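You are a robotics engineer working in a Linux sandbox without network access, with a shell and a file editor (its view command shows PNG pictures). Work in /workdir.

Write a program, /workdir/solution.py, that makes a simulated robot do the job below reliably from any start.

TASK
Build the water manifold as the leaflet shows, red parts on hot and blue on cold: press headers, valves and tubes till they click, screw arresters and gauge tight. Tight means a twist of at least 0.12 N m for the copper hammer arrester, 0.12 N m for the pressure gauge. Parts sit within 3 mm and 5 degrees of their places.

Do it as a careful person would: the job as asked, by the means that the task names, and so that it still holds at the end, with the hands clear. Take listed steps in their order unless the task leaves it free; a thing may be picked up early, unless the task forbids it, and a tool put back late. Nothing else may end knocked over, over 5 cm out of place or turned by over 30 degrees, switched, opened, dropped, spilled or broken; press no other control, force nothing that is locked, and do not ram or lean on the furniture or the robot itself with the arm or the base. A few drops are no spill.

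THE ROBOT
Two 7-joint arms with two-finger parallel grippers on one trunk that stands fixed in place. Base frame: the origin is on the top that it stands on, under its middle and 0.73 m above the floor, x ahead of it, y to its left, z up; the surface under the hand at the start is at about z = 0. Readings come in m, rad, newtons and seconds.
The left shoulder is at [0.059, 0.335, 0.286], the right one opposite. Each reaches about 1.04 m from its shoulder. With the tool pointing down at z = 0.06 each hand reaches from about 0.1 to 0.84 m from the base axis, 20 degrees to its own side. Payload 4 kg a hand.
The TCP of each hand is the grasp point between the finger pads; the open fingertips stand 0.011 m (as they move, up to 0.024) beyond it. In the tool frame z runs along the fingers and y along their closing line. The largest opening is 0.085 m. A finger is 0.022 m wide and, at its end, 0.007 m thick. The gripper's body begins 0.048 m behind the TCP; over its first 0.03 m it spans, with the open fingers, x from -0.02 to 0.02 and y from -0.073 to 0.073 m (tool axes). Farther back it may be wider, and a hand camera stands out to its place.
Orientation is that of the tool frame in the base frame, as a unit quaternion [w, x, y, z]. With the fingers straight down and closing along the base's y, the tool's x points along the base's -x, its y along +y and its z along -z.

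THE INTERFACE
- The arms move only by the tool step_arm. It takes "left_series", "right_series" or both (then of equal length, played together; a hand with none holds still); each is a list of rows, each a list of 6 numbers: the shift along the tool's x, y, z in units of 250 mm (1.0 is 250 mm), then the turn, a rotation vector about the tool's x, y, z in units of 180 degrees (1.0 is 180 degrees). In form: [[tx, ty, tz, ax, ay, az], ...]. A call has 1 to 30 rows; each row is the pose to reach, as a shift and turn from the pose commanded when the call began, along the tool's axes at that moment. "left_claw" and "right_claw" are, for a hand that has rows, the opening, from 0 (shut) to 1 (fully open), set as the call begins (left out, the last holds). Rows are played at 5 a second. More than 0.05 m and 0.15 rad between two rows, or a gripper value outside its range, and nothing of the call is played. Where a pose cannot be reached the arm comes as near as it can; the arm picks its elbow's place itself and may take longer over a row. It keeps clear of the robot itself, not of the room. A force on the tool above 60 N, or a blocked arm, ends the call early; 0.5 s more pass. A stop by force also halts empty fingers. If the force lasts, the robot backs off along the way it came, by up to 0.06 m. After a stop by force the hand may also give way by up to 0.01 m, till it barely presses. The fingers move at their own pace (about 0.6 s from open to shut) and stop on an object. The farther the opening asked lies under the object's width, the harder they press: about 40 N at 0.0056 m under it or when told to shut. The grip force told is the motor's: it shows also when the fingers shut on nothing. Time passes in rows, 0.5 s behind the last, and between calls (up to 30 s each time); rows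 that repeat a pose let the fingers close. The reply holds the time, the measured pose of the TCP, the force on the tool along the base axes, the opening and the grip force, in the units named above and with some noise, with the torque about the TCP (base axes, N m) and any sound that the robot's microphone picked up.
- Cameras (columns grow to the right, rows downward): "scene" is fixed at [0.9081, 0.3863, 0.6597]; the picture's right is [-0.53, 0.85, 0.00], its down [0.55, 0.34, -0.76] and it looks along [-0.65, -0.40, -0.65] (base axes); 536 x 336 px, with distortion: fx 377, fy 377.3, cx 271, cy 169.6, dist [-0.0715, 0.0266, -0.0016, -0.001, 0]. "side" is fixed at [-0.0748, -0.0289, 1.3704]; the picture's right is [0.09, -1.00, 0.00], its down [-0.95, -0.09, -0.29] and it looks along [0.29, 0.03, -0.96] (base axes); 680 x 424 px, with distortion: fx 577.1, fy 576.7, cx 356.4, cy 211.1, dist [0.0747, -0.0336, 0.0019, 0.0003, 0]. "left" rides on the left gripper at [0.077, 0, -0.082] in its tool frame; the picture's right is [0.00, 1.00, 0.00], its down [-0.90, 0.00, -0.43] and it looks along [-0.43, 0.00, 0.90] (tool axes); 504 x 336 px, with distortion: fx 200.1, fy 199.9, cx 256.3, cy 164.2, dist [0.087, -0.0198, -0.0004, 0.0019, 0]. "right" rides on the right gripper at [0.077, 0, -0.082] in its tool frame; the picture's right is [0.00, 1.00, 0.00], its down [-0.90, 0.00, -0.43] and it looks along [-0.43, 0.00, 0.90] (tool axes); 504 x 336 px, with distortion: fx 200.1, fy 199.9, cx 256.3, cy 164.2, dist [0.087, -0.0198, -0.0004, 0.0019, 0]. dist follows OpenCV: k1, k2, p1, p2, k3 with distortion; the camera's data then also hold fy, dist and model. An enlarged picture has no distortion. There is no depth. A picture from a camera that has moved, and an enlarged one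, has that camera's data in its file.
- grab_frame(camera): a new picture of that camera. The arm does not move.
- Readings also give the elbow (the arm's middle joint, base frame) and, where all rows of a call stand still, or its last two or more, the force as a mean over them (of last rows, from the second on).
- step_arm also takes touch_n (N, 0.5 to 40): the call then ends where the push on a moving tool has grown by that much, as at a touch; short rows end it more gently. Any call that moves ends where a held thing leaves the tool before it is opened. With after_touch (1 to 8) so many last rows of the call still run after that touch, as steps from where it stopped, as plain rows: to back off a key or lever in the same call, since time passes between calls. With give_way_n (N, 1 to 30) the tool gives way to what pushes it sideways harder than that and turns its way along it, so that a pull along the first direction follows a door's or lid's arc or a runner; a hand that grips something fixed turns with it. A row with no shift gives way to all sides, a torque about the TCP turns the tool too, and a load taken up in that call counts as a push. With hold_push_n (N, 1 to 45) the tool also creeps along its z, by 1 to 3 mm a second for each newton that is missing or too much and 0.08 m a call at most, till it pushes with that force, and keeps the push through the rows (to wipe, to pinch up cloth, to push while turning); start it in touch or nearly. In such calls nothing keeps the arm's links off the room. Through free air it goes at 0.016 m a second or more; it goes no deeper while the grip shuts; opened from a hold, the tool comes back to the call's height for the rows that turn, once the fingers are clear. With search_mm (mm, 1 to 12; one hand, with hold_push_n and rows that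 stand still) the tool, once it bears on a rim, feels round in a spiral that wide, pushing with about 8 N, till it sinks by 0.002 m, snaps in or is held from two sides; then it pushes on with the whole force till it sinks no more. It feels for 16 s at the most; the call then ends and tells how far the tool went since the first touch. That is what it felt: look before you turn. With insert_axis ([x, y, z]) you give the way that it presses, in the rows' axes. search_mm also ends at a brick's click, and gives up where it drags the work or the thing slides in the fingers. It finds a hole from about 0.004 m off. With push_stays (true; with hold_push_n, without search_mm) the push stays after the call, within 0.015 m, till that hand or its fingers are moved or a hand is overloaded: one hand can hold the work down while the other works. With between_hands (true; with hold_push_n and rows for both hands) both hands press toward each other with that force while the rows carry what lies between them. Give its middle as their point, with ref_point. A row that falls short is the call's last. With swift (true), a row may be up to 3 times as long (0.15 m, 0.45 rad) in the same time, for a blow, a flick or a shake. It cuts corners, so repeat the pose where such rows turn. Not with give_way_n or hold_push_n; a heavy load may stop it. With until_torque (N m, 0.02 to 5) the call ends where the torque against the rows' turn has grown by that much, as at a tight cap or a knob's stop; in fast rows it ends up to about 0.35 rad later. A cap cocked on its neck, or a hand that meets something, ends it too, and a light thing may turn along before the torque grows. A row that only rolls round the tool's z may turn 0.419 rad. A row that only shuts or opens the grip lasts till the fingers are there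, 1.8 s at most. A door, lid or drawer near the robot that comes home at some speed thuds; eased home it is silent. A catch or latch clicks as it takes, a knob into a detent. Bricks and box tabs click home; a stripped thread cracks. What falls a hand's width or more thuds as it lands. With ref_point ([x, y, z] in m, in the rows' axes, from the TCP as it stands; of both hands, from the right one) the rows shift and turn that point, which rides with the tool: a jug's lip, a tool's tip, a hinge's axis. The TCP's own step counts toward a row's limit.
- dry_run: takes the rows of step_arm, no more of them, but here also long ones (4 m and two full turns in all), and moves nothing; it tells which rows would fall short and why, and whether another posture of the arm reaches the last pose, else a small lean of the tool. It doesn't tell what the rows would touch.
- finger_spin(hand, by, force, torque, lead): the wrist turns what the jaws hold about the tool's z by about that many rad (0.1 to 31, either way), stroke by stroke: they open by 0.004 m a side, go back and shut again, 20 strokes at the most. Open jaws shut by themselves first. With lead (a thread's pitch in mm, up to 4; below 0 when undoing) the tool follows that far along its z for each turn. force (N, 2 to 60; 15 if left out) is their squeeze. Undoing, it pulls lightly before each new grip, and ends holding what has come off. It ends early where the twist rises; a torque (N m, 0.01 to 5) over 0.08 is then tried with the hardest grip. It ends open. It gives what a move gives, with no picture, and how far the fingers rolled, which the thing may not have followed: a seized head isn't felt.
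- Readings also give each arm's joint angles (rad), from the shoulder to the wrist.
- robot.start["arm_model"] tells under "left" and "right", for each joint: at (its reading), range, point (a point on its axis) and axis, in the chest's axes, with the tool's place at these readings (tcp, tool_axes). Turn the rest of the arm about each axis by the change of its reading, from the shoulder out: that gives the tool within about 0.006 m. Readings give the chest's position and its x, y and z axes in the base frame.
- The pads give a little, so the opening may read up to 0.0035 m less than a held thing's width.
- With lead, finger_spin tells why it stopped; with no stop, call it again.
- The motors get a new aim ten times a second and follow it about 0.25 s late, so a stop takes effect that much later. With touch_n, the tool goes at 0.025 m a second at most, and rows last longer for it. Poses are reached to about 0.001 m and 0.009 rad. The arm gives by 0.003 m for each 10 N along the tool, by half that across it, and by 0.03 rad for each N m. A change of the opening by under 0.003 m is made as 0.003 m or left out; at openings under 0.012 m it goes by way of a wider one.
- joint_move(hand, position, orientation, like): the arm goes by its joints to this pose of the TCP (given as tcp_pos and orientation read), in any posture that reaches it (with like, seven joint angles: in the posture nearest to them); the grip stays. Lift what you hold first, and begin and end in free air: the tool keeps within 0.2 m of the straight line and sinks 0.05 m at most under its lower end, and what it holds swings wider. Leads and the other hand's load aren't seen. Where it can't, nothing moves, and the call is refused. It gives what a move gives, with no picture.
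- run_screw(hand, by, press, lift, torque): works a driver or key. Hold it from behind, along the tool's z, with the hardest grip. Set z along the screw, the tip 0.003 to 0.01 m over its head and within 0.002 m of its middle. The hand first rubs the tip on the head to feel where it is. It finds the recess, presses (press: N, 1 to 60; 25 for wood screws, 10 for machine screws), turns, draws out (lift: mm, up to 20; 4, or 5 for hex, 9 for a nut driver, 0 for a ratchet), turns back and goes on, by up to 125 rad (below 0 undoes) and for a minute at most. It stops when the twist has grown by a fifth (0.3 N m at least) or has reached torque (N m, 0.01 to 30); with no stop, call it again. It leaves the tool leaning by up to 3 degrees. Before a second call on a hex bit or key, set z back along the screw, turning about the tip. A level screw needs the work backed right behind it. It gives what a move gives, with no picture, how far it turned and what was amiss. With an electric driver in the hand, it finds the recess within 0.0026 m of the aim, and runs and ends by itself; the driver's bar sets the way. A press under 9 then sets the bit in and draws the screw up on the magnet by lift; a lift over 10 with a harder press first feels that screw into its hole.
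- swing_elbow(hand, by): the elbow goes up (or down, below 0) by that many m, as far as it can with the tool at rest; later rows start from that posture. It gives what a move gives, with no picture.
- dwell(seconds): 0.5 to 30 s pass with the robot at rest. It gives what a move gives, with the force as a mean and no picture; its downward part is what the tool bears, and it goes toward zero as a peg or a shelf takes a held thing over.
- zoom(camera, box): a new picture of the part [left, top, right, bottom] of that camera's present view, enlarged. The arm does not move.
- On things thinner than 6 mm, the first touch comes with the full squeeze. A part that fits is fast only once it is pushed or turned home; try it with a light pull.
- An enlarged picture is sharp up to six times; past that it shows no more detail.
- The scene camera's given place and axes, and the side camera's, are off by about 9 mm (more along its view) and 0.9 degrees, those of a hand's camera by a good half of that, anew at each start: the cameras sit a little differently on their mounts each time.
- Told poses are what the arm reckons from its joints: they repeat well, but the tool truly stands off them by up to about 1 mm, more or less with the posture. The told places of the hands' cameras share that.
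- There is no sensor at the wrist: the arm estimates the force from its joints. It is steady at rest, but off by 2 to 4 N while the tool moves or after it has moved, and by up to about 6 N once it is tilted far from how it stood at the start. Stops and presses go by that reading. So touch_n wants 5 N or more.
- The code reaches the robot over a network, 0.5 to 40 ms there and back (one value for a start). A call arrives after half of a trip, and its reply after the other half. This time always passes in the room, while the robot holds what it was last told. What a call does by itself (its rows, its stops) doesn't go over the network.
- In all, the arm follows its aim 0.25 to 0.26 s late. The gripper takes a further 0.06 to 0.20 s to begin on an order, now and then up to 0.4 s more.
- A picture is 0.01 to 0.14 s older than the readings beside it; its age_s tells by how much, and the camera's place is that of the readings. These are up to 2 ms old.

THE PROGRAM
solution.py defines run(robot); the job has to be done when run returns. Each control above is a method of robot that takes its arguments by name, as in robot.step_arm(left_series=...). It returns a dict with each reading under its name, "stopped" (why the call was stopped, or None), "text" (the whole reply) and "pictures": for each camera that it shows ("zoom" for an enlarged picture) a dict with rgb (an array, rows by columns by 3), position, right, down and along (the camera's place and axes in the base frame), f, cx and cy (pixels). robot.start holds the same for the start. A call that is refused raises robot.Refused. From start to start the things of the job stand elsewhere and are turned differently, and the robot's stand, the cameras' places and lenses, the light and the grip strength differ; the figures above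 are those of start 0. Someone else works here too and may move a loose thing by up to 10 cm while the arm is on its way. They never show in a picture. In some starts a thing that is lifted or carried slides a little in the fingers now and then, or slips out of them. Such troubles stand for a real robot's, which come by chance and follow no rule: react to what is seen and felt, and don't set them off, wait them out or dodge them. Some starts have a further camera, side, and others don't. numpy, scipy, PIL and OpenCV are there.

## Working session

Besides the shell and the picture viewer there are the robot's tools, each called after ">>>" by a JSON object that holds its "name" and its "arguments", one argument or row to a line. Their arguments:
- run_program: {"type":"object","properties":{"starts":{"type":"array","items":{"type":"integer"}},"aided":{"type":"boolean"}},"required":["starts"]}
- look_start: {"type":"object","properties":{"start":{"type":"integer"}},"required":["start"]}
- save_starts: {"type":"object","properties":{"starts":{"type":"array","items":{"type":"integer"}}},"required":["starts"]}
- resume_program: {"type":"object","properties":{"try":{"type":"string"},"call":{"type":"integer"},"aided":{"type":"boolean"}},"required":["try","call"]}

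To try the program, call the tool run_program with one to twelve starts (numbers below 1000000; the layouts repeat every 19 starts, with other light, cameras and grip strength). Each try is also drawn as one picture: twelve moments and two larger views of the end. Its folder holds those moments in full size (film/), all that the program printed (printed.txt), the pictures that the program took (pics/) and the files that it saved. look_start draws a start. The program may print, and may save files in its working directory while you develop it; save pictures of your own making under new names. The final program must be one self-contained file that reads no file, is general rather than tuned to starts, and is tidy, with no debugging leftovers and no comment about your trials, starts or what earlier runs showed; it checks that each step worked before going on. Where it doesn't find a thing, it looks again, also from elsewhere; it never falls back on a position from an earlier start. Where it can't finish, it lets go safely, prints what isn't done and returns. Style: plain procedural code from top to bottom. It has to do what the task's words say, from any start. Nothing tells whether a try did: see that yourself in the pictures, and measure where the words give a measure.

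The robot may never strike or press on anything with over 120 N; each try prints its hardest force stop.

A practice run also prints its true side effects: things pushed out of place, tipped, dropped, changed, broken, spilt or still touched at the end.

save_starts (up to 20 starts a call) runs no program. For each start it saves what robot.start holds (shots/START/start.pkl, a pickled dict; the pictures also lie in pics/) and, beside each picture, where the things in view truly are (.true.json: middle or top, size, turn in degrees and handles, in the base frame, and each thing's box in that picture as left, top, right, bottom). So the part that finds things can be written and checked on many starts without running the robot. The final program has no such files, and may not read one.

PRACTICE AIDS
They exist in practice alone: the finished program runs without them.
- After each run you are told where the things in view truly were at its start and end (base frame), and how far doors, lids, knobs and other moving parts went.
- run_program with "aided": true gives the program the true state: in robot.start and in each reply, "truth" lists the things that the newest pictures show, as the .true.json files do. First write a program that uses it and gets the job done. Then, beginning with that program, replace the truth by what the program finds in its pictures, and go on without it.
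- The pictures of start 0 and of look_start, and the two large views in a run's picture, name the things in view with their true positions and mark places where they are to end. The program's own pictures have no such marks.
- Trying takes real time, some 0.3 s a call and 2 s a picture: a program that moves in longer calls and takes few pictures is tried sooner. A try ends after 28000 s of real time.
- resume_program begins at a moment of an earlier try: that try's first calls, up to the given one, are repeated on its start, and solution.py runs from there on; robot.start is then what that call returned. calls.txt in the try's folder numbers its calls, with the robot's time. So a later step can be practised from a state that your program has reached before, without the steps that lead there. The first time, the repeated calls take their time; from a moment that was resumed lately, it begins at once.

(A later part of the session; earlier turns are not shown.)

View /workdir/tmp/ends0.png

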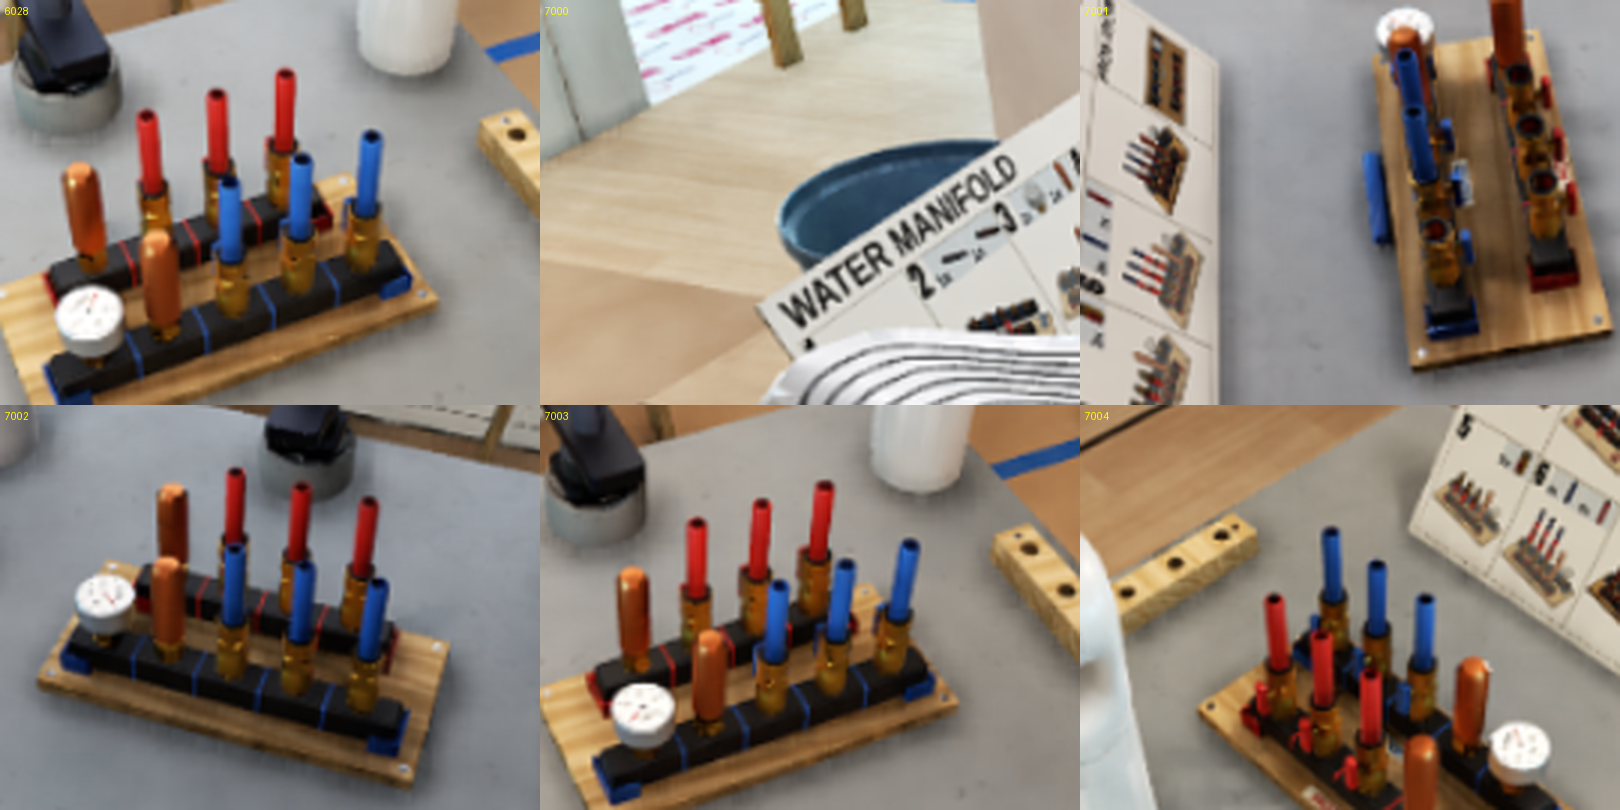

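View /workdir/tmp/ends1.png

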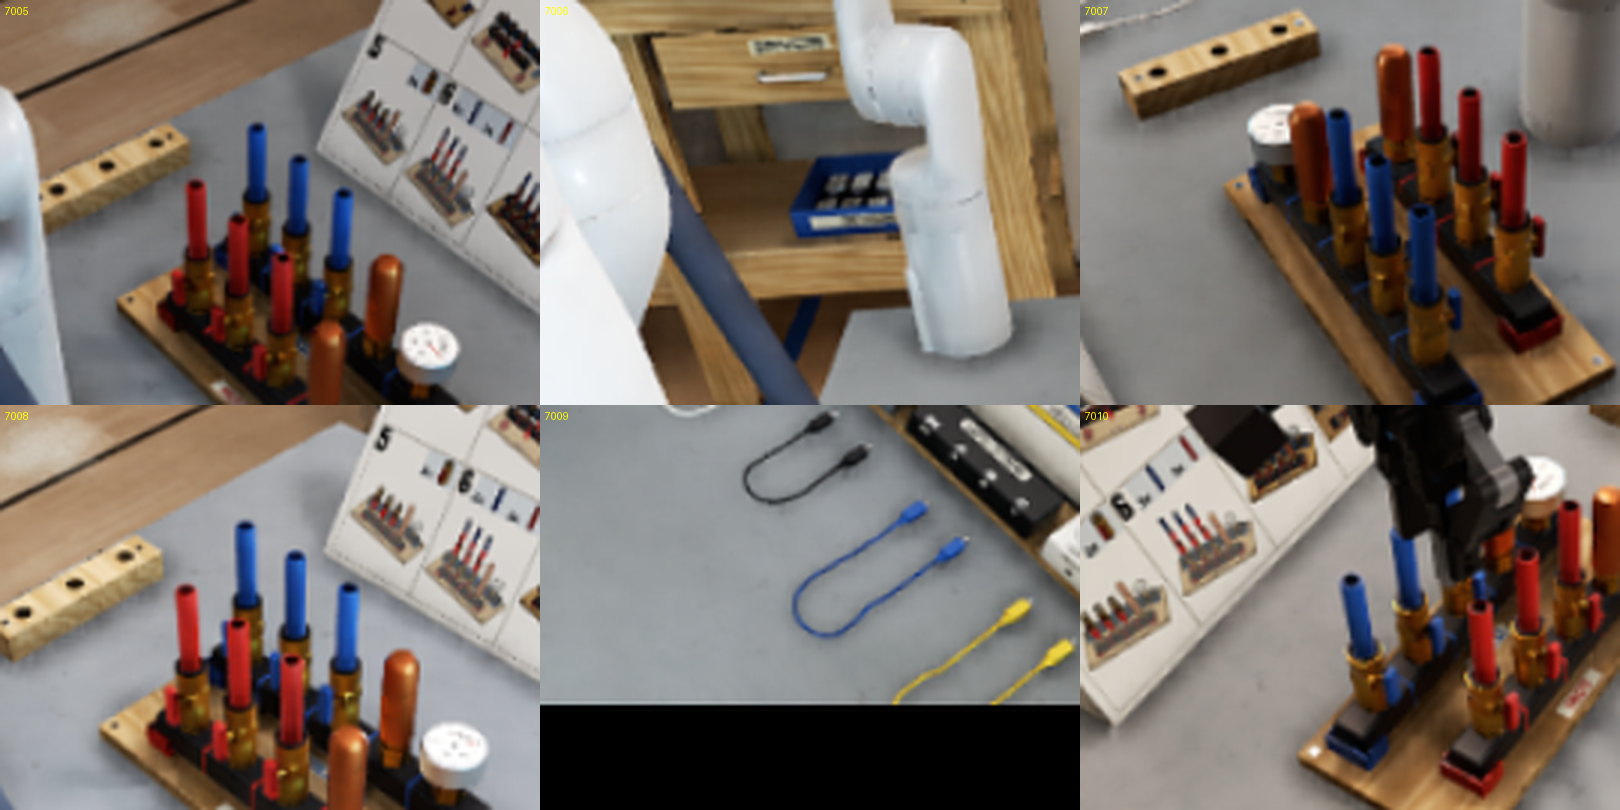

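```bash
cd /workdir; ls runs/037_start7007/pics | head -80 | tr '\n' ' '; echo; sed -n 150,330p runs/037_start7007/calls.txt | awk '{printf "%s:%s:%s  ", $1,$2,substr($4,1,4)}'; cat sheet.py; cat src/dev.py
```

```text
000_left.json 000_left.png 000_right.json 000_right.png 000_scene.json 000_scene.png 000_side.json 000_side.png 001_zoom.json 001_zoom.png 002_zoom.json 002_zoom.png 009_zoom.json 009_zoom.png 010_zoom.json 010_zoom.png 012_zoom.json 012_zoom.png 013_zoom.json 013_zoom.png 016_zoom.json 016_zoom.png 017_zoom.json 017_zoom.png 019_zoom.json 019_zoom.png 020_zoom.json 020_zoom.png 023_zoom.json 023_zoom.png 024_zoom.json 024_zoom.png 027_zoom.json 027_zoom.png 028_zoom.json 028_zoom.png 030_zoom.json 030_zoom.png 031_zoom.json 031_zoom.png 034_zoom.json 034_zoom.png 035_zoom.json 035_zoom.png 040_zoom.json 040_zoom.png 041_zoom.json 041_zoom.png 044_zoom.json 044_zoom.png 045_zoom.json 045_zoom.png 048_zoom.json 048_zoom.png 049_zoom.json 049_zoom.png 052_zoom.json 052_zoom.png 053_zoom.json 053_zoom.png 055_zoom.json 055_zoom.png 056_zoom.json 056_zoom.png 057_zoom.json 057_zoom.png 058_zoom.json 058_zoom.png 065_zoom.json 065_zoom.png 089_zoom.json 089_zoom.png 097_zoom.json 097_zoom.png 117_zoom.json 117_zoom.png 124_zoom.json 124_zoom.png 144_zoom.json 144_zoom.png 
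150:340.9:step  151:342.8:step  152:344.7:step  153:345.5:step  154:347.0:step  155:348.6:step  156:349.7:step  157:350.6:join  158:352.4:step  159:354.4:step  160:355.1:step  161:357.1:step  162:357.8:step  163:358.8:step  164:360.1:step  165:360.9:join  166:360.9:zoom  167:361.9:step  168:364.6:step  169:366.2:step  170:367.4:step  171:372.0:join  172:372.0:zoom  173:373.0:step  174:374.9:step  175:376.8:step  176:377.6:step  177:378.5:step  178:380.1:step  179:381.3:step  180:382.2:join  181:384.0:step  182:385.9:step  183:386.6:step  184:388.6:step  185:389.3:step  186:390.3:step  187:391.8:step  188:400.4:join  189:400.4:zoom  190:401.3:step  191:404.1:step  192:405.2:step  193:406.4:step  194:411.6:join  195:411.6:zoom  196:412.6:step  197:414.2:step  198:415.2:step  199:417.2:step  200:417.9:step  201:419.1:step  202:420.8:step  203:422.0:step  204:422.9:join  205:424.7:step  206:426.7:step  207:427.4:step  208:429.4:step  209:430.1:step  210:431.0:step  211:432.4:step  212:433.2:join  213:433.3:zoom  214:434.2:step  215:436.9:step  216:438.4:step  217:439.5:step  218:444.3:join  219:444.3:zoom  220:445.2:step  221:446.8:step  222:447.8:step  223:449.7:step  224:450.4:step  225:451.4:step  226:453.1:step  227:454.3:step  228:455.2:join  229:457.0:step  230:458.9:step  231:459.7:step  232:461.6:step  233:462.4:step  234:463.3:step  235:464.7:step  236:465.6:join  237:465.6:zoom  238:466.5:step  239:469.4:step  240:470.6:step  241:471.7:step  242:476.9:join  243:477.0:zoom  244:478.0:step  245:479.6:step  246:480.5:step  247:482.5:step  248:483.4:step  249:484.3:step  250:486.0:step  251:487.2:step  252:488.1:join  253:490.0:step  254:491.9:step  255:492.6:step  256:494.6:step  257:495.5:step  258:496.4:step  259:497.8:step  260:498.6:join  261:498.7:zoom  262:499.6:step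  263:502.5:step  264:504.1:step  265:505.2:step  266:510.7:join  267:510.7:zoom  268:511.7:step  269:513.2:step  270:514.2:step  271:516.2:step  272:516.9:step  273:517.9:step  274:519.6:step  275:521.0:step  276:521.9:join  277:523.8:step  278:525.7:step  279:526.5:step  280:528.4:step  281:529.1:step  282:530.1:step  283:531.4:step  284:539.9:join  285:540.0:zoom  286:540.9:step  287:543.6:step  288:545.1:step  289:546.2:step  290:550.6:join  291:550.6:zoom  292:551.5:step  293:553.4:step  294:555.4:step  295:556.1:step  296:557.1:step  297:558.6:step  298:560.0:step  299:560.9:join  300:562.8:step  301:564.8:step  302:565.5:step  303:567.4:step  304:568.2:step  305:569.1:step  306:570.4:step  307:571.2:join  308:571.3:zoom  309:572.1:step  310:574.9:step  311:576.5:step  312:577.9:step  313:581.0:join  314:581.0:zoom  315:581.9:step  316:583.7:step  317:585.7:step  318:586.4:step  319:587.4:step  320:588.9:step  321:590.1:step  322:591.0:join  323:592.8:step  324:594.7:step  325:595.4:step  326:597.4:step  327:598.1:step  328:599.1:step  329:600.3:step  330:601.1:join  """sheet.py run first last [cols scale]: contact sheet of a run's zoom pictures"""
import cv2,sys,glob,numpy as np
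run,a,b=sys.argv[1],int(sys.argv[2]),int(sys.argv[3]); cols=int(sys.argv[4]) if len(sys.argv)>4 else 6; s=float(sys.argv[5]) if len(sys.argv)>5 else 0.45
F=sorted((int(f.split('/')[-1].split('_')[0]),f) for f in glob.glob(f'/workdir/runs/{run}/pics/*_zoom.png')); ims=[]
for n,f in F:
    if a<=n<=b:
        i=cv2.resize(cv2.imread(f),(int(504*s),int(336*s)),interpolation=cv2.INTER_AREA); cv2.putText(i,str(n),(3,14),0,0.5,(0,255,0),2); ims.append(i)
ims+=[ims[0]*0]*(-len(ims)%cols); cv2.imwrite('/workdir/tmp/o.png',np.vstack([np.hstack(ims[k:k+cols]) for k in range(0,len(ims),cols)]))


import pickle, sys, time, warnings
warnings.filterwarnings('ignore', 'Gimbal')
np.set_printoptions(precision=3, suppress=True, linewidth=200)
LOG = []
VERBOSE = False
PICS = []
def log(*a):
    LOG.append('%4d ' % len(TRACE) + '%6.1f ' % state.get('readings', {}).get('clock', 0) + ' '.join(('%.3f' % x if isinstance(x, (float, np.floating)) else str(x)) for x in a))
def pp(T):
    return '(%.1f %.1f %.1f | %.1f %.1f %.1f)' % (*T[:3, 3] * 1000, *Rotation.from_matrix(T[:3, :3]).as_euler('ZYX', degrees=True))
def keep(hand, shot):
    PICS.append(dict(hand=hand, tool=tool(hand), f=shot['f'], cx=shot['cx'], cy=shot['cy'], width=float(reading(hand, 'gripper_width')), tag='', mount=state['mount'][hand].copy(), clock=state['readings']['clock'],
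                     known=[(t['name'], t['pose'].copy(), t.get('hold')) for t in state['things'] if 'name' in t and not t.get('lost')], rgb=shot['rgb']))
TRACE = []
def trace(control, a, r):
    h = a.get('hand') or a.get('camera') or ('left' if 'left_series' in a else 'right')
    if control == 'zoom':
        TRACE.append('%4d zoom pic %d' % (len(TRACE) + 1, len(PICS))); return
    opts = {k: (round(v, 3) if isinstance(v, float) else v) for k, v in a.items() if not isinstance(v, list) and k != 'hand'}
    extra = [l for l in r['text'].split('\n') if not l.startswith(('left_', 'right_', 'chest', 'clock', 'left joints', 'right joints', 'stops so far', 'stopped', 'truth'))]
    TRACE.append('%4d %6.1f %s %s %s %s F%s w%.1f %s %s' % (len(TRACE) + 1, r['clock'], control[:6], h[0], opts or '', pp(tool(h)), r[h + '_contact_force'], r[h + '_gripper_width'] * 1000, (r['stopped'] or '')[:110], ' '.join(extra)[:250]))
def dump():
    open('log.txt', 'w').write('\n'.join(LOG) + '\n')
    open('trace.txt', 'w').write('\n'.join(TRACE) + '\n')
    pickle.dump(PICS, open('pics.pkl', 'wb'))
    pickle.dump(SNAPS, open('snaps.pkl', 'wb'))
SNAPS = []
TRUTH = {}
def error(item):
    """nearest true thing of that kind in the newest truth"""
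    T = [t for t in state['readings'].get('truth') or [] if item['kind'] in t['name']]
    if not T: return ''
    c = corners(item); m = (apply(item['pose'], item['shape']['centre'][None]))[0]
    t = min(T, key=lambda t: norm(np.array(t['centre']) - m))
    return 'E[%.1f %.1f %.1f y%.0f t%.0f z%s]' % (*(m - t['centre']) * 1000, t['yaw'], t['tilt'], [round(v * 1000) for v in t['foot_top_z']])
RESUME = None
def snap(extra=None):
    for t in state['things']:
        if 'name' in t and t['shape'] is SHAPES['rack']: t['name'] = 'rack'
    slim = [{k: v for k, v in t.items() if k != 'shape'} for t in state['things']]
    idx = {id(t): i for i, t in enumerate(state['things'])}
    SNAPS.append(pickle.dumps(dict(call=len(TRACE), things=slim, done={k: idx[id(v)] for k, v in state['done'].items()}, mount=state['mount'], aim=state['aim'], hand=state.get('hand'), extra=extra,
        readings={k: v for k, v in state['readings'].items() if k.startswith(('left_', 'right_', 'clock'))})))
def unsnap(S):
    state['things'] = [dict(t, shape=SHAPES[t['name']]) for t in S['things']]
    state['done'] = {k: state['things'][i] for k, i in S['done'].items()}; state['board'] = state['things'][1]
    state.update(mount=S['mount'], aim=S['aim'])
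    if S['hand']: state['hand'] = S['hand']
def restore(stage):
    if RESUME:
        S = pickle.loads(RESUME)
        if stage == 0: state['robot'].start['pictures'].update(S['lens']); return
        done = state['done']; unsnap(S); done.update(state['done']); state['done'] = done; TRACE.extend([''] * S['call'])
def resume_build(done):
    for label, name, seat, place in leaflet_steps():
        if label not in done: done[label] = mount(name, done[seat], place)
```

View /workdir/runs/037_start7007/film.png

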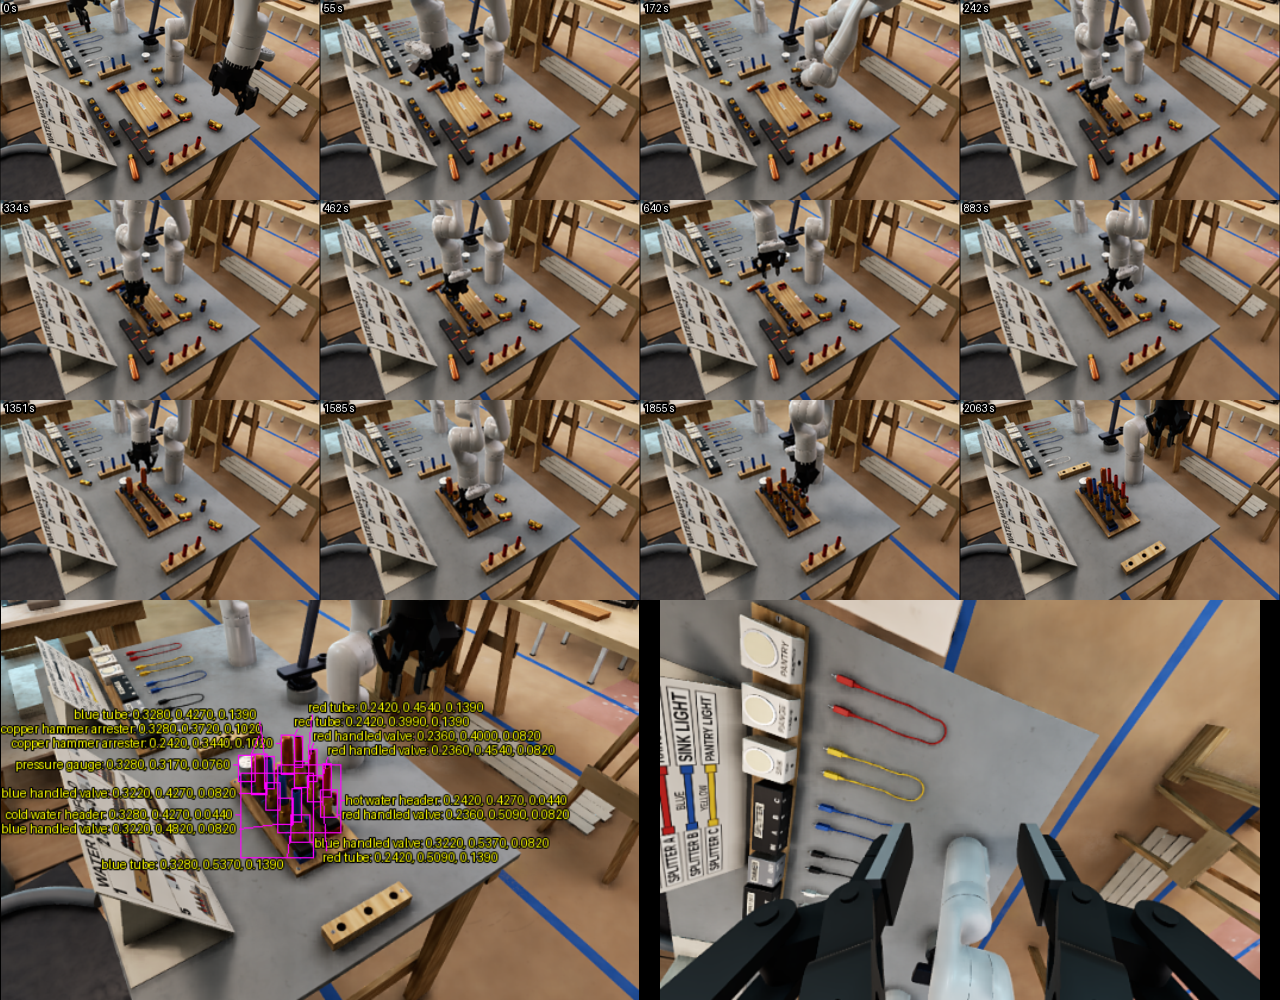

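```bash
cd /workdir; python sheet.py 037_start7007 89 480 6 0.52; sed -n 330,420p runs/037_start7007/calls.txt | awk '{printf "%s:%s:%s  ", $1,$2,substr($4,1,4)}'
```

```text
330:601.1:join  331:601.2:zoom  332:603.2:join  333:603.2:zoom  334:603.3:zoom  335:608.6:join  336:608.6:zoom  337:608.7:zoom  338:615.5:join  339:615.6:zoom  340:615.6:zoom  341:639.8:join  342:639.9:zoom  343:640.0:zoom  344:644.8:join  345:644.8:zoom  346:644.9:zoom  347:645.7:join  348:645.7:zoom  349:645.8:zoom  350:669.5:step  351:674.0:join  352:674.0:zoom  353:674.9:step  354:677.6:step  355:679.1:step  356:680.2:step  357:683.9:join  358:684.0:zoom  359:684.9:step  360:686.6:step  361:687.7:step  362:689.6:step  363:690.4:step  364:691.3:step  365:693.0:step  366:694.5:step  367:695.4:join  368:697.3:step  369:699.2:step  370:700.0:step  371:701.9:step  372:702.6:step  373:703.6:step  374:704.9:step  375:714.6:join  376:714.6:zoom  377:715.5:step  378:718.3:step  379:719.9:step  380:721.0:step  381:725.3:join  382:725.3:zoom  383:726.5:dwel  384:737.2:join  385:741.1:join  386:743.8:join  387:744.8:dwel  388:746.8:step  389:751.6:join  390:753.4:join  391:754.5:dwel  392:757.9:step  393:759.0:step  394:760.6:step  395:762.7:join  396:762.8:zoom  397:762.9:zoom  398:768.3:join  399:768.3:zoom  400:768.4:zoom  401:774.1:join  402:774.1:zoom  403:774.2:zoom  404:778.9:step  405:781.7:join  406:781.8:zoom  407:782.6:step  408:785.4:step  409:787.0:step  410:788.2:step  411:794.2:join  412:796.2:join  413:799.2:join  414:801.9:join  415:801.9:zoom  416:802.9:step  417:804.7:step  418:806.6:step  419:807.4:step  420:808.3:step  
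```

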